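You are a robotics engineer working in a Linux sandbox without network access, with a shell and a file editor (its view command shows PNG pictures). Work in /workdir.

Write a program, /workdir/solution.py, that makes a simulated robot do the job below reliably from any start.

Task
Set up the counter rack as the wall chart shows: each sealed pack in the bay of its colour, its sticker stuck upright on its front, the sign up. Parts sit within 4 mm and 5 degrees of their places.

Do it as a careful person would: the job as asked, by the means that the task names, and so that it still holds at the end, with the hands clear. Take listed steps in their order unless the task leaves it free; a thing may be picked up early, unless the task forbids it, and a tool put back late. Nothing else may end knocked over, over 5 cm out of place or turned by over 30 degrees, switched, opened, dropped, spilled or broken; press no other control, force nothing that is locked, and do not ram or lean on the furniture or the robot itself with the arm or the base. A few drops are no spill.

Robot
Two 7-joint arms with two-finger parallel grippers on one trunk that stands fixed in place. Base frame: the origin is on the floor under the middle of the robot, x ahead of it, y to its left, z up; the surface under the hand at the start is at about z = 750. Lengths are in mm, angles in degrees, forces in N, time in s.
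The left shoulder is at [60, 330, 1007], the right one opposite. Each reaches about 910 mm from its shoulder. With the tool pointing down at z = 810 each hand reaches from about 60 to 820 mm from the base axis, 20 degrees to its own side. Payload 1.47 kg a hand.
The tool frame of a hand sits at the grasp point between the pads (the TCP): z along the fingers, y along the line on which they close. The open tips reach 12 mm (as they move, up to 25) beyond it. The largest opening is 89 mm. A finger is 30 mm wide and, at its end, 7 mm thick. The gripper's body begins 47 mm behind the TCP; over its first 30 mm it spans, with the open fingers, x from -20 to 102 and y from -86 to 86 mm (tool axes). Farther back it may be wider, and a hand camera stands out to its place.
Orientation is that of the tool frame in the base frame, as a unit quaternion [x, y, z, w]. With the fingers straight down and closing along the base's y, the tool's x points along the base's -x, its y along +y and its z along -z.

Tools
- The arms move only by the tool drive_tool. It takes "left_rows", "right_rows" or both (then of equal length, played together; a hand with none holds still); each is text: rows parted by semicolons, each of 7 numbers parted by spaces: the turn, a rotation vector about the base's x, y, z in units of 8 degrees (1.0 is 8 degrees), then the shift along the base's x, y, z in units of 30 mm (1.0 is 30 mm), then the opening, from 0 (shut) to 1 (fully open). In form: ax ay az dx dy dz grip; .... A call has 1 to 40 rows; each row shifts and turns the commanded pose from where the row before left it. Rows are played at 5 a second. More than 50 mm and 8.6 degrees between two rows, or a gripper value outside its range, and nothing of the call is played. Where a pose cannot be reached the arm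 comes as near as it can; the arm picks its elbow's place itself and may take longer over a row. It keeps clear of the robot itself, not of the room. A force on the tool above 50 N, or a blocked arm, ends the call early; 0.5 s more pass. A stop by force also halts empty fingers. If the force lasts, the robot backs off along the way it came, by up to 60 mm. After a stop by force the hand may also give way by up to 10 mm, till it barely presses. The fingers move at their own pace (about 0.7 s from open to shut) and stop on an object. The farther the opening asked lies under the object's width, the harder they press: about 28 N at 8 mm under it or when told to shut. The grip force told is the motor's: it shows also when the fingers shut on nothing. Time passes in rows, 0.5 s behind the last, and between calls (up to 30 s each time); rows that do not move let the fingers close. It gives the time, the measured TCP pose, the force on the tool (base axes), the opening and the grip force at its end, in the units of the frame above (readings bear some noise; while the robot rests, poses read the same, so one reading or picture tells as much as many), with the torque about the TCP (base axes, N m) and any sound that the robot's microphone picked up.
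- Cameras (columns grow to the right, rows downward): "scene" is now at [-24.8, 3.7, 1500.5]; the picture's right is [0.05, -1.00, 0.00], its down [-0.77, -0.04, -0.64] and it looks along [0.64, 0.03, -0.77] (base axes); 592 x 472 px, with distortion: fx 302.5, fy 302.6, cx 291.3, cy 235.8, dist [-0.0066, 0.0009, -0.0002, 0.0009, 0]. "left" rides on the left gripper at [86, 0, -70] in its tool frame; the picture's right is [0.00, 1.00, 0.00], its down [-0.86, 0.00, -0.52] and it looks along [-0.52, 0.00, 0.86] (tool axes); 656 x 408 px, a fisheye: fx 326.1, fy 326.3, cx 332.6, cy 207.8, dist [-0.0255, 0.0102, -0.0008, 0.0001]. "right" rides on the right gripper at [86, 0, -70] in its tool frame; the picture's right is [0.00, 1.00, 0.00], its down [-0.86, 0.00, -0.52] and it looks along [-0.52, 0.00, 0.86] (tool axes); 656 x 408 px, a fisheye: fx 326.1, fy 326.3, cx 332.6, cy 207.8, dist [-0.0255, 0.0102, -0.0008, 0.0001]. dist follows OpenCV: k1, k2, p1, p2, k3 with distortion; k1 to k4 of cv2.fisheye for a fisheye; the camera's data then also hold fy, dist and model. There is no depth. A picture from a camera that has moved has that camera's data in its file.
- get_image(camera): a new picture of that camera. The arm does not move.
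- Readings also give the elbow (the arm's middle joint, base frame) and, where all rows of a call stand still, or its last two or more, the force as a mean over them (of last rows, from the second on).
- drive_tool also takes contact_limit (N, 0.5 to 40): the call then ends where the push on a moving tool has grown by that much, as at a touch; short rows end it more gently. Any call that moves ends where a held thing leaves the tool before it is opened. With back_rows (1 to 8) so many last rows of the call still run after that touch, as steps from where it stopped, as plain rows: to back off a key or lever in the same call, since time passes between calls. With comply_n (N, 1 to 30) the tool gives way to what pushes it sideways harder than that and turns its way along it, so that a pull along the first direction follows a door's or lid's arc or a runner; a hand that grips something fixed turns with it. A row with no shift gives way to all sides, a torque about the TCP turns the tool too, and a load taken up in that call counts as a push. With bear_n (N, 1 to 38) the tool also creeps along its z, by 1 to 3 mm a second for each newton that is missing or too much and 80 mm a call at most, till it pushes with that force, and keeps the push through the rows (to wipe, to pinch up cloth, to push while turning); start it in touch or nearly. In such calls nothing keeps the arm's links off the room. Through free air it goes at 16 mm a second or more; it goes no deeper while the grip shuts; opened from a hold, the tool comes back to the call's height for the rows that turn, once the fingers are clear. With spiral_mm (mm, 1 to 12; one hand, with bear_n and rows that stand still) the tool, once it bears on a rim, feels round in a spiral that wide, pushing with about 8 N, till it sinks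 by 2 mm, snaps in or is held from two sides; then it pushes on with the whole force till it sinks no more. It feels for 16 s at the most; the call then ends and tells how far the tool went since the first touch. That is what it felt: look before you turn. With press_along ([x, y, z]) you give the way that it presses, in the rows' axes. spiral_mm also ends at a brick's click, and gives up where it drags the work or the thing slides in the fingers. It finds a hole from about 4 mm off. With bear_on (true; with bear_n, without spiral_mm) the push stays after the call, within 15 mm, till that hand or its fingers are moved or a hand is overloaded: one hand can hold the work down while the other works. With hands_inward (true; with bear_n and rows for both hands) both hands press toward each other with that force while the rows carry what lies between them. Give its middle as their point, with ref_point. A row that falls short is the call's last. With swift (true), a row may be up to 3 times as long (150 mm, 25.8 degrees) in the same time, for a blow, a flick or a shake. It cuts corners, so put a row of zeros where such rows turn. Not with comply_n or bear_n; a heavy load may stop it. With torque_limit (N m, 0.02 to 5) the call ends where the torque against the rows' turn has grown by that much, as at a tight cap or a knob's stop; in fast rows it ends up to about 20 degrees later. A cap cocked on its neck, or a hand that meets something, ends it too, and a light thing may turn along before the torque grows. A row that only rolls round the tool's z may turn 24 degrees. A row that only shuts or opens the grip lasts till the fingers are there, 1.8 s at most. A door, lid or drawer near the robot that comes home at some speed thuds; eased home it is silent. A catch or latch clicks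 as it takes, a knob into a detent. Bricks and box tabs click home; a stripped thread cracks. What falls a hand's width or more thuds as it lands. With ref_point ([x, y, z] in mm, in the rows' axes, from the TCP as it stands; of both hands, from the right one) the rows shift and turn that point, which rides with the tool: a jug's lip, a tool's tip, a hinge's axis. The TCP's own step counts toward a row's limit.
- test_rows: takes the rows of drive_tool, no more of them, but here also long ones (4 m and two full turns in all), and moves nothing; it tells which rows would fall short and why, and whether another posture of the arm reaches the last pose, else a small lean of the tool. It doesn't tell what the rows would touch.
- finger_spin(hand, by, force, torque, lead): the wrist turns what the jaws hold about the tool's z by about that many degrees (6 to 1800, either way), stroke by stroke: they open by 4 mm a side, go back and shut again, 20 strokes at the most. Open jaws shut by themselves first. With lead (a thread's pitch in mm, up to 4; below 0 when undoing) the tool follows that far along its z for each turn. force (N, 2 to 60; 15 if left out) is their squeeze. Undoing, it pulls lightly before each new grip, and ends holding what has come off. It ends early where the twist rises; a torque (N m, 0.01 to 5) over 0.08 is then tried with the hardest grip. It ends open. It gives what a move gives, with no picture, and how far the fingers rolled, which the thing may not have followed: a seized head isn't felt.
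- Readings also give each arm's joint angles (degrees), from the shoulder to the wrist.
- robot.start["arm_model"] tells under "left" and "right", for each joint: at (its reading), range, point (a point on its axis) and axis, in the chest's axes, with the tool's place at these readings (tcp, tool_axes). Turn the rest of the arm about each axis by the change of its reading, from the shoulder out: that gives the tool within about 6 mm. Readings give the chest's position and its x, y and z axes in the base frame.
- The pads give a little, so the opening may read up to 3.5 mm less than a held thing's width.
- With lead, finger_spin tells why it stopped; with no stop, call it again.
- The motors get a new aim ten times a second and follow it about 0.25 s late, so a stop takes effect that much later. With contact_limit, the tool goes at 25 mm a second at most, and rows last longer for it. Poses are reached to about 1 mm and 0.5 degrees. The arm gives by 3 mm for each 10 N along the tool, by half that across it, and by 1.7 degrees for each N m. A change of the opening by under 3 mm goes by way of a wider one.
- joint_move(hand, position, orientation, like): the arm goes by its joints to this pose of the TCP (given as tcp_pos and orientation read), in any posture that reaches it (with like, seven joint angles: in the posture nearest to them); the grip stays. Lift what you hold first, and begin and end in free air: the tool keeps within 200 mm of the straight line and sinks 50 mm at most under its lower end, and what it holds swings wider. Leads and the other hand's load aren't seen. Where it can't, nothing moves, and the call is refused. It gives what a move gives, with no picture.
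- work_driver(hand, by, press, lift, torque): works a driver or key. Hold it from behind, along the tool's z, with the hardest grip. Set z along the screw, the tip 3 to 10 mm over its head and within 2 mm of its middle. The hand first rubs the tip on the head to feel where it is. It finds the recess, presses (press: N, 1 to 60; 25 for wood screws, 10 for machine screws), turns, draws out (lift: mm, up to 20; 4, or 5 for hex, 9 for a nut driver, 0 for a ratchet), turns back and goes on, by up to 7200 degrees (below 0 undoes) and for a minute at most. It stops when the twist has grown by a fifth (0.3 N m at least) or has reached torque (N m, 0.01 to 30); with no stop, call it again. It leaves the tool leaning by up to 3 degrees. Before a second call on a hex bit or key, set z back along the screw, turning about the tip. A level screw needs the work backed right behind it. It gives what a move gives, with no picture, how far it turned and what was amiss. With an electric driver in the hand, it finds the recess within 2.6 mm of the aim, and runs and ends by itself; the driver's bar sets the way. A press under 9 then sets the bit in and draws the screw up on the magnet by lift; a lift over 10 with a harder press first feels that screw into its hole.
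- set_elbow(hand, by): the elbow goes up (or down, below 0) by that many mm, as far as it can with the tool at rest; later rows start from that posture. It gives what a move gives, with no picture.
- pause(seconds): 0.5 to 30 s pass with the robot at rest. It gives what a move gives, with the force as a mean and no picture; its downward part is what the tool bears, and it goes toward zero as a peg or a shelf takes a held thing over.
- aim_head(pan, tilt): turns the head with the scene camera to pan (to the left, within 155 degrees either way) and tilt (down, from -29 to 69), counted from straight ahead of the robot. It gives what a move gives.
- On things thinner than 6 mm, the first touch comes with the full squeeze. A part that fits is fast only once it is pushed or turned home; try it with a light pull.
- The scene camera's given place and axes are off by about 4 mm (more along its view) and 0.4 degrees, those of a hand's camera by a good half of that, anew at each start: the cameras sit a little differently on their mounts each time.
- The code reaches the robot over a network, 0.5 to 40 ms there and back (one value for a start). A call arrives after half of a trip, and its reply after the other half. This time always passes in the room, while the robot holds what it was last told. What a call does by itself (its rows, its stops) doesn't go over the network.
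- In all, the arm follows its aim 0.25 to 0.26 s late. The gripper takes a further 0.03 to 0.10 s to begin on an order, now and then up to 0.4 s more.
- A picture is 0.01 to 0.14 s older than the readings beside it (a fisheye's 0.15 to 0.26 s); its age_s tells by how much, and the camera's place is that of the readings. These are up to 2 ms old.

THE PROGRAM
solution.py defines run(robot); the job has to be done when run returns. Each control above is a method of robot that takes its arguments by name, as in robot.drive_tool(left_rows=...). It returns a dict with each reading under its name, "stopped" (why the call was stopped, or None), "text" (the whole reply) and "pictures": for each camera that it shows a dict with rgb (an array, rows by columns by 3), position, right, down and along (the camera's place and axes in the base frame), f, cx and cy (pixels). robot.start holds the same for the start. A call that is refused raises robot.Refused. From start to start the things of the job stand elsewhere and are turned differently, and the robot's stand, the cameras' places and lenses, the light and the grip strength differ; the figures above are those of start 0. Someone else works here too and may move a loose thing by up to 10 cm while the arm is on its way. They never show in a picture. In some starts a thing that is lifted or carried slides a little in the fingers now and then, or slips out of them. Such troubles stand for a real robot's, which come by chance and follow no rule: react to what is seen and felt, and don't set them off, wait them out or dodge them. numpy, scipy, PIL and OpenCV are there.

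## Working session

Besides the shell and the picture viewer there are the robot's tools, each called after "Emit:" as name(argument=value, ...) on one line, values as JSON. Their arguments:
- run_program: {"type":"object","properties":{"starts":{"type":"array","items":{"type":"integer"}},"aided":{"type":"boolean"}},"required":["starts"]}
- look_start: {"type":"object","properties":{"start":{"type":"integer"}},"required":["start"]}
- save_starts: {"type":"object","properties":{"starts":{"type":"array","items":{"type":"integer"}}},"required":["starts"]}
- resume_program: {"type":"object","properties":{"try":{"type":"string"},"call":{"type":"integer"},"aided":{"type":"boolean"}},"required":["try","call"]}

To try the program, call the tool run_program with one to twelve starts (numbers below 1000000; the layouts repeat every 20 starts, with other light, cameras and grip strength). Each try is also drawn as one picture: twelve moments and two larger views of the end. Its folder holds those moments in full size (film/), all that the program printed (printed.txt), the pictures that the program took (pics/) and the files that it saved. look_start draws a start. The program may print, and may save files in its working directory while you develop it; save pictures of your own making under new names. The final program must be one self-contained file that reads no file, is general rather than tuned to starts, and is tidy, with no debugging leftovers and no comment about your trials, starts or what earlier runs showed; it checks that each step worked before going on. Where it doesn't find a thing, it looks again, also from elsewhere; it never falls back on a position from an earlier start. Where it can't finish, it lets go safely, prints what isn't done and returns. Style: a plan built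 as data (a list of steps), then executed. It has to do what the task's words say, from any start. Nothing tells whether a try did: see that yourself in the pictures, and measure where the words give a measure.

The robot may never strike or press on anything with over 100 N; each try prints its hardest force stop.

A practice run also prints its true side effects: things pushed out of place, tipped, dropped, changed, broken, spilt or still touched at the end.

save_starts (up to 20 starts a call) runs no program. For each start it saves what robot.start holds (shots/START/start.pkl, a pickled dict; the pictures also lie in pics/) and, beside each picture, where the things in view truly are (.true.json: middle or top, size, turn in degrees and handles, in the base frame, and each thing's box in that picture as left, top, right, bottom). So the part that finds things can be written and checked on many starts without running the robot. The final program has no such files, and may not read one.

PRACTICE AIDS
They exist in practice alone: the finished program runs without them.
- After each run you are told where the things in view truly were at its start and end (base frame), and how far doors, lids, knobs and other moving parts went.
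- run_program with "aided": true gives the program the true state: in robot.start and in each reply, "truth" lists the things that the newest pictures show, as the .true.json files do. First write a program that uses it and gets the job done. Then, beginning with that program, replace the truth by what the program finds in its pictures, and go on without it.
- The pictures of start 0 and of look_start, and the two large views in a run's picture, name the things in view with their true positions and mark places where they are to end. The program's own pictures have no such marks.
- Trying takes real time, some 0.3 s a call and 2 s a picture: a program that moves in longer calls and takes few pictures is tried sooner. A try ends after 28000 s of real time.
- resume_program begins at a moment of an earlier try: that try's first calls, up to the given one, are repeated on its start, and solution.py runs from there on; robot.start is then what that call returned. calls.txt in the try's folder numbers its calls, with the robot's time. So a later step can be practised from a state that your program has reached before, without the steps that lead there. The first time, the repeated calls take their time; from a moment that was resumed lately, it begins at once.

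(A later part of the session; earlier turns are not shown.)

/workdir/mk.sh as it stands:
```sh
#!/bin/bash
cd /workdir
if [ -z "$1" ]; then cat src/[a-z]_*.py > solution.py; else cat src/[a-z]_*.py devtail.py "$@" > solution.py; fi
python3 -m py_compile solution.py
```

```bash
cd /workdir; ./mk.sh; wc -l solution.py; grep -n "truth\|open(\|pickle\|cheat" solution.py; python3 -m pyflakes solution.py 2>&1 | head; cp solution.py tmp/final_v1.py
```

```text
1556 solution.py
python3.13: No module named pyflakes
```

Emit:
run_program(starts=[100,101,102,103,104,105,106,107,108,109], aided=false)

```text
start 100: the program ran to its end; ended at 734 s after 377 calls; force stops 0; side effects: none; picture: runs/033_start100/film.png
truly, at the start (base frame, mm): counter rack middle [601.0, 83.0, 796.0], turned -91.0 degrees; sealed tart pack middle [560.0, 411.0, 763.0], turned -176.0 degrees; tart sticker middle [621.0, -212.0, 805.0], turned -85.0 degrees; sealed pillow biscuit pack middle [483.0, 229.0, 763.0], turned -173.0 degrees; pillow biscuit sticker middle [629.0, -312.0, 805.0], turned -85.0 degrees; sealed berry biscuit pack middle [459.0, 392.0, 763.0], turned 175.0 degrees; berry biscuit sticker middle [617.0, -162.0, 805.0], turned -85.0 degrees; sealed matcha biscuit pack middle [644.0, 352.0, 763.0], turned 177.0 degrees; matcha biscuit sticker middle [625.0, -262.0, 805.0], turned -85.0 degrees; sign post middle [445.0, 56.0, 757.0], turned -131.0 degrees; sign post middle [497.0, 17.0, 757.0], turned -143.0 degrees; shop sign middle [507.0, -229.0, 776.0], turned -94.0 degrees; sticker stand middle [623.0, -237.0, 780.0], turned -85.0 degrees
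truly, at the end (base frame, mm): counter rack middle [602.0, 83.0, 796.0], turned -91.0 degrees; sealed tart pack middle [601.0, 203.0, 824.0], turned -91.0 degrees; tart sticker middle [589.0, 204.0, 831.0], turned -91.0 degrees; sealed pillow biscuit pack middle [599.0, 123.0, 824.0], turned -91.0 degrees; pillow biscuit sticker middle [588.0, 123.0, 831.0], turned -91.0 degrees; sealed berry biscuit pack middle [597.0, 43.0, 824.0], turned -91.0 degrees; berry biscuit sticker middle [585.0, 42.0, 830.0], turned -94.0 degrees; sealed matcha biscuit pack middle [596.0, -37.0, 824.0], turned -91.0 degrees; matcha biscuit sticker middle [584.0, -38.0, 830.0], turned -91.0 degrees; sign post middle [649.0, 202.0, 847.0], turned -91.0 degrees; sign post middle [644.0, -38.0, 847.0], turned 89.0 degrees; shop sign middle [647.0, 82.0, 940.0], turned 89.0 degrees
The berry sticker sits 2 mm and 6 degrees off its place.

start 101: the program ran to its end; ended at 717 s after 378 calls; force stops 0; side effects: none; picture: runs/033_start101/film.png
truly, at the start (base frame, mm): counter rack middle [515.0, 51.0, 796.0], turned -87.0 degrees; sealed tart pack middle [461.0, 412.0, 763.0], turned -175.0 degrees; tart sticker middle [477.0, -229.0, 805.0], turned -82.0 degrees; sealed pillow biscuit pack middle [357.0, 243.0, 763.0], turned -175.0 degrees; pillow biscuit sticker middle [491.0, -328.0, 805.0], turned -82.0 degrees; sealed berry biscuit pack middle [364.0, 408.0, 763.0], turned 20.0 degrees; berry biscuit sticker middle [470.0, -179.0, 805.0], turned -82.0 degrees; sealed matcha biscuit pack middle [548.0, 329.0, 763.0], turned 177.0 degrees; matcha biscuit sticker middle [484.0, -278.0, 805.0], turned -82.0 degrees; sign post middle [369.0, 18.0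, 757.0], turned -132.0 degrees; sign post middle [409.0, 81.0, 757.0], turned -135.0 degrees; shop sign middle [374.0, -226.0, 776.0], turned -85.0 degrees; sticker stand middle [481.0, -253.0, 780.0], turned -82.0 degrees; weighing bowl middle [670.0, 370.0, 784.0], turned -90.0 degrees; tongs middle [650.0, 25.0, 765.0], turned -84.0 degrees; mix label middle [635.0, -180.0, 750.0], turned -78.0 degrees
truly, at the end (base frame, mm): counter rack middle [516.0, 51.0, 796.0], turned -87.0 degrees; sealed tart pack middle [505.0, 171.0, 824.0], turned -87.0 degrees; tart sticker middle [493.0, 171.0, 831.0], turned -87.0 degrees; sealed pillow biscuit pack middle [509.0, 91.0, 824.0], turned -87.0 degrees; pillow biscuit sticker middle [498.0, 90.0, 831.0], turned -86.0 degrees; sealed berry biscuit pack middle [514.0, 12.0, 824.0], turned -87.0 degrees; berry biscuit sticker middle [503.0, 10.0, 831.0], turned -86.0 degrees; sealed matcha biscuit pack middle [519.0, -68.0, 824.0], turned -87.0 degrees; matcha biscuit sticker middle [508.0, -70.0, 831.0], turned -87.0 degrees; sign post middle [553.0, 174.0, 847.0], turned -87.0 degrees; sign post middle [567.0, -66.0, 847.0], turned 93.0 degrees; shop sign middle [561.0, 54.0, 940.0], turned 93.0 degrees; blue marker pen middle [647.0, -688.0, 822.0], turned -57.0 degrees; mesh pen holder middle [620.0, -716.0, 796.0], turned -86.0 degrees

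start 102: the program ran to its end; ended at 737 s after 380 calls; force stops 0; side effects: none; picture: runs/033_start102/film.png
truly, at the start (base frame, mm): counter rack middle [576.0, 125.0, 796.0], turned -88.0 degrees; sealed tart pack middle [516.0, 441.0, 763.0], turned -179.0 degrees; tart sticker middle [563.0, -195.0, 805.0], turned -97.0 degrees; sealed pillow biscuit pack middle [454.0, 294.0, 763.0], turned -180.0 degrees; pillow biscuit sticker middle [551.0, -294.0, 805.0], turned -97.0 degrees; sealed berry biscuit pack middle [424.0, 449.0, 763.0], turned 171.0 degrees; berry biscuit sticker middle [569.0, -145.0, 805.0], turned -97.0 degrees; sealed matcha biscuit pack middle [598.0, 403.0, 763.0], turned 178.0 degrees; matcha biscuit sticker middle [557.0, -244.0, 805.0], turned -97.0 degrees; sign post middle [385.0, 109.0, 757.0], turned -142.0 degrees; sign post middle [476.0, 121.0, 757.0], turned -134.0 degrees; shop sign middle [423.0, -123.0, 776.0], turned -104.0 degrees; sticker stand middle [560.0, -220.0, 780.0], turned -97.0 degrees; mix label middle [685.0, -130.0, 750.0], turned -78.0 degrees; tongs middle [700.0, 75.0, 765.0], turned -84.0 degrees; tart label middle [735.0, -115.0, 750.0], turned -98.0 degrees
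truly, at the end (base frame, mm): counter rack middle [577.0, 125.0, 796.0], turned -88.0 degrees; sealed tart pack middle [568.0, 245.0, 824.0], turned -88.0 degrees; tart sticker middle [557.0, 241.0, 830.0], turned -88.0 degrees; sealed pillow biscuit pack middle [571.0, 164.0, 824.0], turned -88.0 degrees; pillow biscuit sticker middle [559.0, 165.0, 829.0], turned -88.0 degrees; sealed berry biscuit pack middle [574.0, 86.0, 824.0], turned -88.0 degrees; berry biscuit sticker middle [563.0, 85.0, 830.0], turned -86.0 degrees; sealed matcha biscuit pack middle [578.0, 4.0, 824.0], turned -88.0 degrees; matcha biscuit sticker middle [566.0, 1.0, 830.0], turned -88.0 degrees; sign post middle [617.0, 246.0, 847.0], turned -88.0 degrees; sign post middle [626.0, 7.0, 847.0], turned 92.0 degrees; shop sign middle [622.0, 127.0, 940.0], turned 92.0 degrees; blue marker pen middle [697.0, -638.0, 822.0], turned -57.0 degrees

start 103: the program ran to its end; ended at 689 s after 356 calls; force stops 0; side effects: none; picture: runs/033_start103/film.png
truly, at the start (base frame, mm): counter rack middle [534.0, 38.0, 796.0], turned -89.0 degrees; sealed tart pack middle [469.0, 369.0, 763.0], turned -176.0 degrees; tart sticker middle [500.0, -260.0, 805.0], turned -108.0 degrees; sealed pillow biscuit pack middle [371.0, 193.0, 763.0], turned 60.0 degrees; pillow biscuit sticker middle [469.0, -355.0, 805.0], turned -108.0 degrees; sealed berry biscuit pack middle [355.0, 370.0, 763.0], turned 12.0 degrees; berry biscuit sticker middle [515.0, -213.0, 805.0], turned -108.0 degrees; sealed matcha biscuit pack middle [548.0, 303.0, 763.0], turned 178.0 degrees; matcha biscuit sticker middle [484.0, -308.0, 805.0], turned -108.0 degrees; sign post middle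 [344.0, -41.0, 757.0], turned -116.0 degrees; sign post middle [414.0, -13.0, 757.0], turned -122.0 degrees; shop sign middle [389.0, -290.0, 776.0], turned -97.0 degrees; sticker stand middle [492.0, -284.0, 780.0], turned -108.0 degrees; mix label middle [635.0, -230.0, 750.0], turned -78.0 degrees; tongs middle [650.0, -25.0, 765.0], turned -84.0 degrees; tart label middle [685.0, -215.0, 750.0], turned -98.0 degrees
truly, at the end (base frame, mm): counter rack middle [535.0, 38.0, 796.0], turned -89.0 degrees; sealed tart pack middle [529.0, 157.0, 824.0], turned -89.0 degrees; tart sticker middle [518.0, 157.0, 831.0], turned -89.0 degrees; sealed pillow biscuit pack middle [530.0, 78.0, 824.0], turned -89.0 degrees; pillow biscuit sticker middle [519.0, 79.0, 831.0], turned -89.0 degrees; sealed berry biscuit pack middle [531.0, -2.0, 824.0], turned -89.0 degrees; berry biscuit sticker middle [520.0, 0.0, 830.0], turned -85.0 degrees; sealed matcha biscuit pack middle [533.0, -83.0, 824.0], turned -89.0 degrees; matcha biscuit sticker middle [521.0, -86.0, 831.0], turned -89.0 degrees; sign post middle [581.0, -82.0, 847.0], turned 91.0 degrees; sign post middle [577.0, 159.0, 847.0], turned -89.0 degrees; shop sign middle [579.0, 39.0, 940.0], turned 91.0 degrees; blue marker pen middle [647.0, -738.0, 822.0], turned -57.0 degrees; sticker stand middle [492.0, -284.0, 780.0], turned -108.0 degrees
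The berry sticker sits 3 mm and 8 degrees off its place.

start 104: the program ran to its end; ended at 863 s after 423 calls; force stops 0; side effects: none; picture: runs/033_start104/film.png
truly, at the start (base frame, mm): counter rack middle [676.0, 18.0, 796.0], turned -89.0 degrees; sealed tart pack middle [613.0, 355.0, 763.0], turned -180.0 degrees; tart sticker middle [699.0, -254.0, 805.0], turned -88.0 degrees; sealed pillow biscuit pack middle [538.0, 181.0, 763.0], turned -153.0 degrees; pillow biscuit sticker middle [703.0, -354.0, 805.0], turned -88.0 degrees; sealed berry biscuit pack middle [539.0, 370.0, 763.0], turned -180.0 degrees; berry biscuit sticker middle [698.0, -205.0, 805.0], turned -88.0 degrees; sealed matcha biscuit pack middle [693.0, 311.0, 763.0], turned -8.0 degrees; matcha biscuit sticker middle [701.0, -304.0, 805.0], turned -88.0 degrees; sign post middle [504.0, 12.0, 757.0], turned -120.0 degrees; sign post middle [566.0, 14.0, 757.0], turned -130.0 degrees; shop sign middle [627.0, -302.0, 776.0], turned -89.0 degrees; sticker stand middle [700.0, -279.0, 780.0], turned -88.0 degrees
truly, at the end (base frame, mm): counter rack middle [676.0, 18.0, 796.0], turned -89.0 degrees; sealed tart pack middle [670.0, 138.0, 824.0], turned -89.0 degrees; tart sticker middle [659.0, 136.0, 831.0], turned -89.0 degrees; sealed pillow biscuit pack middle [672.0, 57.0, 824.0], turned -89.0 degrees; pillow biscuit sticker middle [661.0, 59.0, 832.0], turned -90.0 degrees; sealed berry biscuit pack middle [673.0, -22.0, 824.0], turned -89.0 degrees; berry biscuit sticker middle [661.0, -23.0, 831.0], turned -88.0 degrees; sealed matcha biscuit pack middle [674.0, -102.0, 824.0], turned -89.0 degrees; matcha biscuit sticker middle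 [663.0, -103.0, 831.0], turned -88.0 degrees; sign post middle [719.0, 139.0, 847.0], turned -89.0 degrees; sign post middle [723.0, -101.0, 847.0], turned -89.0 degrees; shop sign middle [720.0, 19.0, 940.0], turned -89.0 degrees
stand the left post: the left hand didn't arrive (stopped in row 11 (left hand): the held thing left the tool; the commanded pose is now the measured one)

start 105: the program ran to its end; ended at 911 s after 434 calls; force stops 0; side effects: none; picture: runs/033_start105/film.png
truly, at the start (base frame, mm): counter rack middle [574.0, -42.0, 796.0], turned -93.0 degrees; sealed tart pack middle [505.0, 312.0, 763.0], turned -167.0 degrees; tart sticker middle [567.0, -321.0, 805.0], turned -109.0 degrees; sealed pillow biscuit pack middle [430.0, 144.0, 763.0], turned 15.0 degrees; pillow biscuit sticker middle [534.0, -416.0, 805.0], turned -109.0 degrees; sealed berry biscuit pack middle [414.0, 303.0, 763.0], turned -177.0 degrees; berry biscuit sticker middle [583.0, -274.0, 805.0], turned -109.0 degrees; sealed matcha biscuit pack middle [598.0, 253.0, 763.0], turned 178.0 degrees; matcha biscuit sticker middle [550.0, -369.0, 805.0], turned -109.0 degrees; sign post middle [398.0, -51.0, 757.0], turned -119.0 degrees; sign post middle [468.0, -49.0, 757.0], turned -125.0 degrees; shop sign middle [435.0, -297.0, 776.0], turned -95.0 degrees; sticker stand middle [559.0, -345.0, 780.0], turned -109.0 degrees; weighing bowl middle [720.0, 270.0, 784.0], turned -90.0 degrees; mix label middle [685.0, -280.0, 750.0], turned -78.0 degrees
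truly, at the end (base frame, mm): counter rack middle [574.0, -42.0, 796.0], turned -93.0 degrees; sealed tart pack middle [577.0, 80.0, 824.0], turned -93.0 degrees; tart sticker middle [566.0, 81.0, 831.0], turned -93.0 degrees; sealed pillow biscuit pack middle [573.0, 0.0, 824.0], turned -93.0 degrees; pillow biscuit sticker middle [562.0, 1.0, 832.0], turned -93.0 degrees; sealed berry biscuit pack middle [569.0, -80.0, 824.0], turned -93.0 degrees; berry biscuit sticker middle [557.0, -79.0, 830.0], turned -93.0 degrees; sealed matcha biscuit pack middle [564.0, -160.0, 824.0], turned -93.0 degrees; matcha biscuit sticker middle [553.0, -160.0, 830.0], turned -93.0 degrees; sign post middle [613.0, -164.0, 847.0], turned 87.0 degrees; sign post middle [626.0, 76.0, 847.0], turned -93.0 degrees; shop sign middle [619.0, -44.0, 940.0], turned 87.0 degrees; sticker stand middle [558.0, -345.0, 780.0], turned -109.0 degrees
seat the second pack: the left hand didn't arrive (stopped in row 10 (left hand): the held thing left the tool; the commanded pose is now the measured one)
seat the second pack: the left hand didn't arrive (stopped in row 11 (left hand): the held thing left the tool; the commanded pose is now the measured one)
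stand the left post: the fingers didn't get round the post

start 106: the program ran to its end; ended at 694 s after 359 calls; force stops 0; side effects: none; picture: runs/033_start106/film.png
truly, at the start (base frame, mm): counter rack middle [671.0, -26.0, 796.0], turned -93.0 degrees; sealed tart pack middle [609.0, 282.0, 763.0], turned -178.0 degrees; tart sticker middle [616.0, -336.0, 805.0], turned -79.0 degrees; sealed pillow biscuit pack middle [529.0, 127.0, 763.0], turned -172.0 degrees; pillow biscuit sticker middle [635.0, -434.0, 805.0], turned -79.0 degrees; sealed berry biscuit pack middle [517.0, 297.0, 763.0], turned -174.0 degrees; berry biscuit sticker middle [607.0, -287.0, 805.0], turned -79.0 degrees; sealed matcha biscuit pack middle [691.0, 296.0, 763.0], turned 175.0 degrees; matcha biscuit sticker middle [626.0, -385.0, 805.0], turned -79.0 degrees; sign post middle [492.0, -83.0, 757.0], turned -134.0 degrees; sign post middle [564.0, -42.0, 757.0], turned -133.0 degrees; shop sign middle [515.0, -322.0, 776.0], turned -99.0 degrees; sticker stand middle [621.0, -361.0, 780.0], turned -79.0 degrees; mix label middle [785.0, -280.0, 750.0], turned -78.0 degrees; tart label middle [835.0, -265.0, 750.0], turned -98.0 degrees; tongs middle [800.0, -74.0, 765.0], turned -84.0 degrees
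truly, at the end (base frame, mm): counter rack middle [671.0, -26.0, 796.0], turned -93.0 degrees; sealed tart pack middle [674.0, 94.0, 824.0], turned -93.0 degrees; tart sticker middle [662.0, 94.0, 830.0], turned -93.0 degrees; sealed pillow biscuit pack middle [670.0, 15.0, 824.0], turned -93.0 degrees; pillow biscuit sticker middle [658.0, 14.0, 831.0], turned -94.0 degrees; sealed berry biscuit pack middle [666.0, -67.0, 824.0], turned -93.0 degrees; berry biscuit sticker middle [654.0, -65.0, 831.0], turned -92.0 degrees; sealed matcha biscuit pack middle [661.0, -146.0, 824.0], turned -93.0 degrees; matcha biscuit sticker middle [650.0, -145.0, 831.0], turned -93.0 degrees; sign post middle [723.0, 91.0, 847.0], turned 87.0 degrees; sign post middle [710.0, -149.0, 847.0], turned 87.0 degrees; shop sign middle [716.0, -29.0, 940.0], turned 87.0 degrees; batch card middle [270.0, 778.0, 871.0], turned -4.0 degrees; rubber stamp middle [320.0, 948.0, 909.0], turned 5.0 degrees

start 107: the program ran to its end; ended at 672 s after 356 calls; force stops 0; side effects: none; picture: runs/033_start107/film.png
truly, at the start (base frame, mm): counter rack middle [628.0, -66.0, 796.0], turned -92.0 degrees; sealed tart pack middle [539.0, 254.0, 763.0], turned 174.0 degrees; tart sticker middle [668.0, -371.0, 805.0], turned -90.0 degrees; sealed pillow biscuit pack middle [482.0, 109.0, 763.0], turned 125.0 degrees; pillow biscuit sticker middle [668.0, -471.0, 805.0], turned -90.0 degrees; sealed berry biscuit pack middle [451.0, 254.0, 763.0], turned -178.0 degrees; berry biscuit sticker middle [669.0, -321.0, 805.0], turned -90.0 degrees; sealed matcha biscuit pack middle [647.0, 232.0, 763.0], turned 180.0 degrees; matcha biscuit sticker middle [668.0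, -421.0, 805.0], turned -90.0 degrees; sign post middle [458.0, -147.0, 757.0], turned -132.0 degrees; sign post middle [517.0, -62.0, 757.0], turned -123.0 degrees; shop sign middle [539.0, -393.0, 776.0], turned -84.0 degrees
truly, at the end (base frame, mm): counter rack middle [628.0, -66.0, 796.0], turned -92.0 degrees; sealed tart pack middle [630.0, 55.0, 824.0], turned -92.0 degrees; tart sticker middle [617.0, 55.0, 829.0], turned -92.0 degrees; sealed pillow biscuit pack middle [626.0, -25.0, 824.0], turned -92.0 degrees; pillow biscuit sticker middle [615.0, -24.0, 831.0], turned -91.0 degrees; sealed berry biscuit pack middle [623.0, -103.0, 824.0], turned -92.0 degrees; berry biscuit sticker middle [612.0, -103.0, 830.0], turned -91.0 degrees; sealed matcha biscuit pack middle [620.0, -187.0, 824.0], turned -92.0 degrees; matcha biscuit sticker middle [609.0, -188.0, 832.0], turned -92.0 degrees; sign post middle [669.0, -188.0, 847.0], turned 88.0 degrees; sign post middle [678.0, 52.0, 847.0], turned -92.0 degrees; shop sign middle [674.0, -69.0, 940.0], turned 88.0 degrees

start 108: the program ran to its end; ended at 742 s after 375 calls; force stops 0; side effects: none; picture: runs/033_start108/film.png
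truly, at the start (base frame, mm): counter rack middle [613.0, -59.0, 796.0], turned -80.0 degrees; sealed tart pack middle [555.0, 292.0, 763.0], turned 179.0 degrees; tart sticker middle [618.0, -331.0, 805.0], turned -126.0 degrees; sealed pillow biscuit pack middle [474.0, 142.0, 763.0], turned 177.0 degrees; pillow biscuit sticker middle [559.0, -412.0, 805.0], turned -126.0 degrees; sealed berry biscuit pack middle [462.0, 292.0, 763.0], turned 166.0 degrees; berry biscuit sticker middle [647.0, -291.0, 805.0], turned -126.0 degrees; sealed matcha biscuit pack middle [641.0, 209.0, 763.0], turned -179.0 degrees; matcha biscuit sticker middle [588.0, -372.0, 805.0], turned -126.0 degrees; sign post middle [430.0, -39.0, 757.0], turned -114.0 degrees; sign post middle [477.0, -18.0, 757.0], turned -116.0 degrees; shop sign middle [452.0, -318.0, 776.0], turned -81.0 degrees; sticker stand middle [603.0, -352.0, 780.0], turned -126.0 degrees; weighing bowl middle [770.0, 270.0, 784.0], turned -90.0 degrees; mix label middle [735.0, -280.0, 750.0], turned -78.0 degrees
truly, at the end (base frame, mm): counter rack middle [615.0, -58.0, 796.0], turned -80.0 degrees; sealed tart pack middle [591.0, 60.0, 824.0], turned -80.0 degrees; tart sticker middle [579.0, 57.0, 830.0], turned -80.0 degrees; sealed pillow biscuit pack middle [604.0, -20.0, 824.0], turned -80.0 degrees; pillow biscuit sticker middle [593.0, -23.0, 830.0], turned -80.0 degrees; sealed berry biscuit pack middle [618.0, -98.0, 824.0], turned -80.0 degrees; berry biscuit sticker middle [606.0, -100.0, 830.0], turned -80.0 degrees; sealed matcha biscuit pack middle [631.0, -178.0, 824.0], turned -80.0 degrees; matcha biscuit sticker middle [620.0, -182.0, 830.0], turned -80.0 degrees; sign post middle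 [639.0, 67.0, 847.0], turned -80.0 degrees; sign post middle [679.0, -169.0, 847.0], turned 100.0 degrees; shop sign middle [660.0, -51.0, 940.0], turned 100.0 degrees
seat the second pack: the fingers didn't get round the pillow pack

start 109: the program ran to its end; ended at 795 s after 398 calls; force stops 0; side effects: none; picture: runs/033_start109/film.png
truly, at the start (base frame, mm): counter rack middle [565.0, -1.0, 796.0], turned -82.0 degrees; sealed tart pack middle [516.0, 318.0, 763.0], turned 178.0 degrees; tart sticker middle [532.0, -318.0, 805.0], turned -67.0 degrees; sealed pillow biscuit pack middle [436.0, 141.0, 763.0], turned -175.0 degrees; pillow biscuit sticker middle [571.0, -410.0, 805.0], turned -67.0 degrees; sealed berry biscuit pack middle [425.0, 274.0, 763.0], turned -177.0 degrees; berry biscuit sticker middle [513.0, -272.0, 805.0], turned -67.0 degrees; sealed matcha biscuit pack middle [592.0, 279.0, 763.0], turned -179.0 degrees; matcha biscuit sticker middle [552.0, -364.0, 805.0], turned -67.0 degrees; sign post middle [386.0, -19.0, 757.0], turned -139.0 degrees; sign post middle [430.0, -40.0, 757.0], turned -113.0 degrees; shop sign middle [439.0, -293.0, 776.0], turned -90.0 degrees; sticker stand middle [542.0, -341.0, 780.0], turned -67.0 degrees; weighing bowl middle [720.0, 270.0, 784.0], turned -90.0 degrees; mix label middle [685.0, -280.0, 750.0], turned -78.0 degrees; tongs middle [700.0, -75.0, 765.0], turned -84.0 degrees
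truly, at the end (base frame, mm): counter rack middle [565.0, -1.0, 796.0], turned -82.0 degrees; sealed tart pack middle [545.0, 117.0, 824.0], turned -82.0 degrees; tart sticker middle [534.0, 113.0, 830.0], turned -82.0 degrees; sealed pillow biscuit pack middle [556.0, 38.0, 824.0], turned -82.0 degrees; pillow biscuit sticker middle [544.0, 38.0, 831.0], turned -82.0 degrees; sealed berry biscuit pack middle [567.0, -40.0, 824.0], turned -82.0 degrees; berry biscuit sticker middle [555.0, -42.0, 830.0], turned -82.0 degrees; sealed matcha biscuit pack middle [578.0, -120.0, 824.0], turned -82.0 degrees; matcha biscuit sticker middle [565.0, -122.0, 829.0], turned -82.0 degrees; sign post middle [593.0, 124.0, 847.0], turned -82.0 degrees; sign post middle [626.0, -114.0, 847.0], turned 98.0 degrees; shop sign middle [609.0, 4.0, 940.0], turned -82.0 degrees; sticker stand middle [543.0, -341.0, 780.0], turned -67.0 degrees
stand the left post: the fingers didn't get round the post
```

```bash
cd /workdir; ls runs/033_start103 runs/033_start103/pics | head -120; cat tmp/ev.py; cat devtail.py
```

```text
runs/033_start103:
calls.txt
film
film.png
pics
printed.txt
solution.py

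runs/033_start103/pics:
000_left.json
000_left.png
000_right.json
000_right.png
000_scene.json
000_scene.png
004_right.json
004_right.png
010_left.json
010_left.png
014_left.json
014_left.png
021_left.json
021_left.png
027_left.json
027_left.png
032_left.json
032_left.png
036_left.json
036_left.png
042_left.json
042_left.png
048_left.json
048_left.png
054_left.json
054_left.png
059_left.json
059_left.png
063_left.json
063_left.png
069_left.json
069_left.png
076_left.json
076_left.png
082_left.json
082_left.png
088_left.json
088_left.png
091_left.json
091_left.png
097_left.json
097_left.png
101_left.json
101_left.png
107_left.json
107_left.png
114_left.json
114_left.png
119_left.json
119_left.png
124_left.json
124_left.png
130_left.json
130_left.png
133_left.json
133_left.png
139_left.json
139_left.png
147_right.json
147_right.png
153_right.json
153_right.png
161_left.json
161_left.png
178_left.json
178_left.png
186_right.json
186_right.png
191_right.json
191_right.png
199_left.json
199_left.png
216_left.json
216_left.png
223_right.json
223_right.png
229_right.json
229_right.png
237_left.json
237_left.png
253_left.json
253_left.png
260_right.json
260_right.png
266_right.json
266_right.png
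273_left.json
273_left.png
290_left.json
290_left.png
297_left.json
297_left.png
302_left.json
302_left.png
311_left.json
311_left.png
313_right.json
313_right.png
316_left.json
316_left.png
318_right.json
318_right.png
324_left.json
324_left.png
326_right.json
326_right.png
333_right.json
333_right.png
338_right.json
338_right.png
347_right.json
# end state from the last truth seen in an aided run
exec(open('dev.py').read())
for d in sorted(sum([glob.glob(f'/workdir/runs/{r}*') for r in sys.argv[1:]],[])):
    T={}
    for f in sorted(glob.glob(d+'/[0-9]*.pkl')):
        t=load(f)[1] or []; U={}
        for x in t: U.setdefault(x['name'],[]).append(x)
        T.update(U)
    r=tpose(T['counter rack'][0]).shifted(-46*Z); s=d.split('/')[-1][4:]
    for k,m in zip(NAMES,Rack.bay_middles):
        p=r.inverse()(T['sealed %s pack'%NAMES[k]][0]['centre']); st=T[NAMES[k]+' sticker'][0]; q=Rack.backrest.R.T@(r.inverse()(st['centre'])-p)
        s+=' | %s x%.0f st[%.1f %.1f] a%.0f'%(k[0],p[0]-m,q[0],q[1],(st['yaw']-T['counter rack'][0]['yaw']+180)%360-180)
    print(s)


import pickle, time, traceback
np.set_printoptions(suppress=True,precision=1,linewidth=200)
LOG=open('log.txt','w',buffering=1)
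TIMES={}
def log(*a): print(*a,file=LOG)
NAMES={'tart':'tart','pillow':'pillow biscuit','berry':'berry biscuit','matcha':'matcha biscuit'}
def tname(th):
    if isinstance(th,Pack): return 'sealed %s pack'%NAMES[th.flavour.name]
    if isinstance(th,Sticker): return NAMES[th.flavour.name]+' sticker'
    return {'rack':'counter rack','sign':'shop sign','post':'sign post','bowl':'weighing bowl'}.get(th.name,th.name)
class Spy:
    def __init__(s,r):
        s.r=r; s.start=r.start; s.Refused=r.Refused; s.truth={}; s.n=0; s.last=dict(r.start); s.upd(r.start); s.cell=None; s.views=[]
    def upd(s,rep):
        T={}
        for t in rep.get('truth') or []: T.setdefault(t['name'],[]).append(t)
        for k,v in T.items(): s.truth[k]=(s.n,v)
        s.last.update(rep)
    def __getattr__(s,name):
        def f(**k):
            s.n+=1; t1=time.time()
            try: rep=getattr(s.r,name)(**k); TIMES[name]=TIMES.get(name,0)+time.time()-t1
            except s.Refused as e: log('  #%d'%s.n,name,'REFUSED',e); raise
            s.upd(rep); who='/'.join(f.name for f in traceback.extract_stack()[-5:-1] if f.name not in('move','drive','picture','w','<listcomp>','_note'))
            if name=='get_image':
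                c=k['camera']; C=s.cell
                st={'hands':{n:(h.mount_error and (h.mount_error.p,h.mount_error.R),h.table_colour,h.load and h.load.name) for n,h in C.hands.items()},
                    'things':[(t.name,t.pose and (t.pose.p,t.pose.R),t.place and (t.place.p,t.place.R)) for t in C.things+list(C.stickers.values())]}
                pickle.dump((rep['pictures'][c],rep.get('truth'),{a:b for a,b in s.last.items() if a not in('pictures','truth','arm_model')},c,st),open('%03d.pkl'%s.n,'wb'))
                log('  #%d'%s.n,'pic',c[0],who)
            elif name=='test_rows':
                if 'fall short' in rep['text']: log('  #%d'%s.n,'test',who,rep['text'][:150])
            elif name!='pause':
                h=k.get('hand') or ('left' if 'left_rows' in k else 'right')
                snd=[l for l in rep['text'].split('\n') if 'sound' in l or 'heard' in l]
                log('  #%d'%s.n,name[:5],h[0],who,np.round(rep[h+'_tcp_pos']).astype(int),'F',rep[h+'_wrist_force'],'w',rep[h+'_grip_width'],('STOP '+rep['stopped'][:200].replace('the force on the tool changed by as much as was asked','TOUCH').split('; the commanded')[0]) if rep['stopped'] else '',*snd, np.round(rep[h+'_joint angles']).astype(int) if name=='joint_move' else '')
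            return rep
        return f
    def err(s,th,pose,frame=None):
        n,ts=s.truth.get(tname(th),(0,[]))
        if not ts or pose is None or s.n-n>3: return '?'
        c=pose((0,0,{'rack':46,'sticker stand':30,'bowl':34}.get(th.name,0)))
        t=min(ts,key=lambda t:np.linalg.norm(c-t['centre'])); d=(c-t['centre'])@(frame or pose).R
        y=(np.degrees(np.arctan2(pose.x[1],pose.x[0]))-t['yaw']+90)%180-90
        return '%s y%.1f t%.0f/%d'%(d,y,angle_between(pose.z,Z),t['tilt'])
def wrap(cls,name,after,before=None):
    old=getattr(cls,name)
    def w(self,*a,**k):
        b=before(self,*a,**k) if before else None
        r=old(self,*a,**k); after(self,r,b,*a,**k); return r
    setattr(cls,name,w)
_run=run
def run(robot):
    S=Spy(robot); t0=time.time()
    wrap(Cell,'__init__',lambda c,*a:setattr(S,'cell',c))
    def keep(th,r,b,*a,**k): th.lastfit=r[1]; th.lastpose=r[0]
    wrap(Thing,'fit',keep)
    def like(th,r,b,*a): th.lastlike=r
    wrap(Thing,'likeness',like)
    wrap(Cell,'recognise',lambda c,r,b,th,v:log('E recog',th.name,bool(r),'fit %.2f'%th.lastfit,'like %.2f'%getattr(th,'lastlike',0),'moved',np.array(th.pose.gap(b)),'err',S.err(th,th.pose)),lambda c,th,v:th.pose)
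    wrap(Cell,'find',lambda c,r,b,th,*a:log('E find',th.name,r,r and th.pose.p[:2].round(),'err',S.err(th,th.pose)))
    def refitted(c,r,b,th,*a):
        th.lastfit=r[1]; th.lastpose=r[0]
        log('E refit',th.name,'fit %.2f'%r[1],'moved',(th.pose.inverse()*r[0]).p,rotvec(th.pose.R.T@r[0].R),'err',S.err(th,r[0]),'was',S.err(th,th.pose))
    wrap(Cell,'refit',refitted)
    wrap(Fitter,'sits_right',lambda f,r,b,w,v:log('E sits',w.thing.name,r,'fit %.2f'%w.thing.lastfit,np.array(w.thing.pose.gap(f.cell.rack.pose*w.place))))
    wrap(Fitter,'lies_between_fingers',lambda f,r,b,h,th:log('E between',th.name,r,'fit %.2f'%th.lastfit,np.array(th.lastpose.gap(th.pose)),'err',S.err(th,th.pose)))
    wrap(Labeller,'find_on_liner',lambda f,r,b,th:log('E liner',th.name,r,'fit %.2f'%getattr(th,'lastfit',0),'like %.2f'%getattr(th,'lastseek',0),'err',S.err(th,th.pose)))
    wrap(Sticker,'seek',lambda th,r,*a:setattr(th,'lastseek',r[1]))
    wrap(Labeller,'spot',lambda f,r,b,th,v,near:log('E spot',th.name,bool(r),'fit %.2f'%th.lastfit,'like %.2f'%th.lastseek,'moved',(near.inverse()*th.lastpose).p,rotvec(near.R.T@th.lastpose.R),'err',S.err(th,th.lastpose)))
    wrap(Fitter,'plan',lambda f,r,b,ways:log('E plan',r and (r[0].thing.name,r[0].side,'lean %.0f'%angle_between(r[2][1].z,-Z),len(r[1]))))
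    wrap(Fitter,'plan_drag',lambda f,r,b,ways:log('E drag',r[1].name,r[0].side,r[2][2].p-r[2][1].p))
    OFF=open('offs.txt','w',buffering=1)
    wrap(Hand,'_note',lambda h,r,b,rep,goal,slack:OFF.write('#%d %s %s %.1f %.1f %s %s\n'%(S.n,h.side[0],int(bool(rep['stopped'])),*h.pose.gap(goal),h.pose.p-goal.p,'/'.join(f.name for f in traceback.extract_stack()[-7:-2] if f.name not in('w','<lambda>')))))
    if 'cheat' in globals(): cheat(S)
    old=Trouble.__init__
    def noisy(self,*a): log('E TROUBLE',*a); old(self,*a)
    Trouble.__init__=noisy
    import builtins
    globals()['print']=lambda *a,**k:(builtins.print(*a,**k) if k else builtins.print('E >>',*a,file=LOG))
    wrap(Job,"carry_out",lambda *a,**k:0,lambda j,st,**k:log('E >>',st.title))
    try: _run(S)
    except Exception: log('E CRASH',traceback.format_exc()); builtins.print('CRASH')
    finally: log('E END clock',S.last.get('clock'),'calls',S.n,'real %.0f'%(time.time()-t0),'cpu %.0f'%time.process_time(),{k:round(v) for k,v in TIMES.items()})
```

```bash
cd /workdir; for r in 030 031; do OMP_NUM_THREADS=1 ./py tmp/ev.py $r; done; cat tmp/v2.py
```

```text
start46 | t x0 st[0.6 -0.8] a-1 | p x-1 st[0.6 0.6] a0 | b x-1 st[1.6 -0.8] a-1 | m x-1 st[1.6 -0.8] a0
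start48 | t x-0 st[-2.1 0.2] a0 | p x-1 st[-1.9 1.5] a0 | b x-1 st[0.2 1.8] a0 | m x-1 st[0.2 2.7] a0
start60 | t x-1 st[-0.8 -0.8] a0 | p x0 st[0.2 1.4] a0 | b x-1 st[1.2 -0.8] a0 | m x-1 st[2.2 -0.8] a0
start61 | t x-0 st[1.4 0.5] a0 | p x1 st[0.3 -2.2] a1 | b x-1 st[0.4 -0.8] a0 | m x-0 st[-0.6 -0.8] a0
start63 | t x-1 st[-0.2 0.6] a0 | p x-0 st[-0.2 0.6] a0 | b x-0 st[1.8 0.0] a0 | m x-0 st[-0.2 -0.8] a0
start65 | t x-1 st[-2.5 1.9] a0 | p x0 st[-0.5 3.6] a0 | b x-2 st[-0.4 2.3] a1 | m x-1 st[-1.5 1.9] a0
start74 | t x-1 st[-1.4 1.4] a0 | p x-1 st[-1.4 0.0] a0 | b x-2 st[-0.4 0.5] a0 | m x-1 st[-1.5 1.9] a0
start76 | t x0 st[-0.6 -0.3] a0 | p x2 st[-1.6 -0.3] a0 | b x-1 st[-1.6 1.4] a2 | m x-1 st[1.4 -0.8] a0
start77 | t x-2 st[0.9 -0.9] a-1 | p x-0 st[0.0 -0.3] a0 | b x1 st[-0.0 0.0] a0 | m x-1 st[1.9 -0.9] a0
start78 | t x-0 st[0.0 0.6] a1 | p x3 st[-1.0 0.1] a0 | b x2 st[-0.0 0.6] a0 | m x1 st[1.0 0.1] a0
start80 | t x1 st[0.2 0.6] a0 | p x1 st[-1.8 1.4] a0 | b x0 st[0.2 0.6] a0 | m x-1 st[0.2 0.6] a0
start81 | t x-0 st[0.4 0.0] a1 | p x1 st[0.4 0.5] a0 | b x-0 st[0.4 -0.8] a1 | m x-1 st[0.4 0.5] a0
start82 | t x-0 st[-1.4 0.1] a0 | p x1 st[0.6 0.0] a0 | b x-1 st[0.6 0.5] a0 | m x-0 st[0.6 -0.8] a0
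start83 | t x-1 st[0.8 -0.3] a0 | p x-0 st[-0.2 -0.3] a0 | b x-1 st[0.8 -0.8] a0 | m x-0 st[1.8 0.0] a0
start84 | t x-1 st[-0.2 0.6] a0 | p x1 st[0.8 0.6] a1 | b x-0 st[0.8 -0.8] a2 | m x-1 st[-0.2 -2.2] a0
start85 | t x0 st[0.6 0.1] a0 | p x1 st[-0.4 0.5] a0 | b x-2 st[-0.4 -0.8] a0 | m x-1 st[0.6 -0.8] a0
start86 | t x0 st[0.6 0.6] a0 | p x0 st[-1.4 0.5] a1 | b x0 st[-0.4 -0.8] a1 | m x0 st[2.6 0.6] a0
start87 | t x-3 st[3.4 -0.7] a-1 | p x1 st[0.4 -0.8] a-1 | b x1 st[-0.6 0.5] a0 | m x0 st[0.4 -0.8] a0
start88 | t x1 st[0.1 0.5] a-1 | p x-0 st[-1.9 -0.2] a1 | b x-1 st[1.0 0.4] a0 | m x-3 st[1.9 -1.1] a0
start89 | t x0 st[0.4 -0.4] a0 | p x0 st[-1.5 1.5] a-1 | b x1 st[-0.7 -0.8] a0 | m x-0 st[1.3 -1.8] a0
__name__='x'; exec(open('tmp/v1.py').read())
ims=[]
for run,n in [a.split(':') for a in sys.argv[1:]]:
    v=rec(run,int(n)); ims.append(im8(v,1.3))
save('tmp/o.png',tile(ims,2))
```

```bash
cd /workdir; sed -n 218,256p runs/033_start103/calls.txt | cut -c1-220; ls runs/033_start100/pics | grep png | tr '\n' ' '; cat mont.py crop.py | head -40
```

```text
218 429.3 s drive_tool
219 430.8 s drive_tool
220 436.7 s joint_move
221 438.3 s drive_tool
222 439.3 s pause
223 439.3 s get_image
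224 441.3 s drive_tool
225 446.6 s joint_move
226 448.2 s drive_tool
227 449.2 s pause
228 449.2 s get_image
229 451.9 s drive_tool
230 453.4 s drive_tool
231 455.6 s drive_tool
232 461.2 s drive_tool
233 462.3 s drive_tool
234 463.4 s pause
235 463.4 s get_image
236 466.5 s drive_tool
237 468.1 s drive_tool
238 470.4 s drive_tool
239 472.9 s drive_tool
240 474.3 s drive_tool
241 477.4 s drive_tool
242 479.3 s drive_tool
243 481.0 s drive_tool
244 483.6 s drive_tool
245 485.1 s drive_tool
246 487.6 s drive_tool
247 488.6 s drive_tool
248 490.3 s drive_tool
249 491.4 s pause
250 491.4 s get_image
251 492.7 s test_rows
252 496.5 s drive_tool
253 499.3 s drive_tool
254 505.0 s joint_move
255 506.8 s drive_tool
256 507.8 s pause
000_left.png 000_right.png 000_scene.png 004_right.png 010_left.png 015_left.png 022_left.png 028_left.png 035_left.png 039_left.png 045_left.png 052_left.png 058_left.png 064_left.png 068_left.png 074_left.png 081_left.png 086_left.png 093_left.png 096_left.png 102_left.png 108_left.png 115_left.png 120_left.png 126_left.png 132_left.png 135_left.png 141_left.png 149_right.png 155_right.png 163_left.png 180_left.png 188_right.png 193_right.png 202_left.png 219_left.png 227_right.png 232_right.png 240_left.png 256_left.png 263_right.png 269_right.png 276_left.png 292_left.png 300_left.png 305_left.png 314_left.png 316_right.png 319_left.png 321_right.png 326_left.png 328_right.png 331_left.png 333_right.png 338_left.png 340_right.png 347_right.png 353_right.png 357_right.png 362_right.png 371_right.png 373_left.png 376_right.png 378_left.png 383_right.png 385_left.png 392_right.png 397_right.png 404_right.png 406_left.png 410_right.png 412_left.png 417_right.png 419_left.png import sys,cv2,numpy as np,pickle
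from vis import *
def mont(out,fs,cols=2,sc=1.4,gain=1.5,flip=True):
    ims=[]
    for f in fs:
        im=load(f)[0]['rgb'] if f.endswith('pkl') else cv2.imread(f)[...,::-1]
        if flip and im.shape[0]==408: im=im[::-1,::-1]
        im=cv2.resize(np.ascontiguousarray(im),(int(656*sc),int(408*sc)),interpolation=cv2.INTER_CUBIC)
        im=(255*np.clip((im/255.)*gain,0,1)**0.85).astype(np.uint8)
        cv2.putText(im,f.split('/')[-1],(5,20),0,0.6,(255,255,0),2); ims.append(im)
    while len(ims)%cols: ims.append(ims[0]*0)
    save(out,np.vstack([np.hstack(ims[i:i+cols]) for i in range(0,len(ims),cols)]))
if __name__=='__main__':
    import argparse
    a=argparse.ArgumentParser(); a.add_argument('out'); a.add_argument('dir'); a.add_argument('f',nargs='+'); a.add_argument('-c',type=int,default=2); a.add_argument('-s',type=float,default=1.4); a.add_argument('-g',type=float,default=1.4)
    a=a.parse_args()
    mont(a.out,[a.dir+'/'+f+('' if '.' in f else '.pkl') for f in a.f],a.c,a.s,a.g)
import sys; exec(open('/workdir/dev.py').read())
out,D,x0,y0,w,h,k,cols=sys.argv[1:9]; x0,y0,w,h,cols=int(x0),int(y0),int(w),int(h),int(cols); k=float(k); ims=[]
for n in sys.argv[9:]:
    f=sorted(glob.glob(f'{D}/*{n}*.pkl'))[0]; im=load(f)[0]['rgb']
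    if im.shape[0]==408: im=im[::-1,::-1]
    im=cv2.resize(np.ascontiguousarray(im[y0:y0+h,x0:x0+w]),None,fx=k,fy=k,interpolation=cv2.INTER_CUBIC)
    im=(255*np.clip(im/255*1.5,0,1)**0.7).astype(np.uint8); cv2.putText(im,os.path.basename(f)[:-4],(4,14),0,0.5,(255,255,0),1); ims.append(im)
save(out,tile(ims,cols))
```

```bash
cd /workdir; cat > tmp/m1.py <<'E'
import sys,cv2,numpy as np
ims=[]
for f in sys.argv[1:]:
    im=cv2.imread('/workdir/runs/'+f+'.png')[::-1,::-1]
    im=cv2.resize(np.ascontiguousarray(im),None,fx=1.4,fy=1.4,interpolation=cv2.INTER_CUBIC)
    im=(255*np.clip(im/255*1.4,0,1)**0.85).astype(np.uint8)
    cv2.putText(im,f,(5,20),0,0.6,(0,255,255),2); ims.append(im)
while len(ims)%2: ims.append(ims[0]*0)
cv2.imwrite('/workdir/tmp/o.png',np.vstack([np.hstack(ims[i:i+2]) for i in range(0,len(ims),2)]))
E
./py tmp/m1.py 033_start103/pics/237_left 033_start103/pics/253_left 033_start100/pics/240_left 033_start100/pics/256_left
```

```text
(no output)
```

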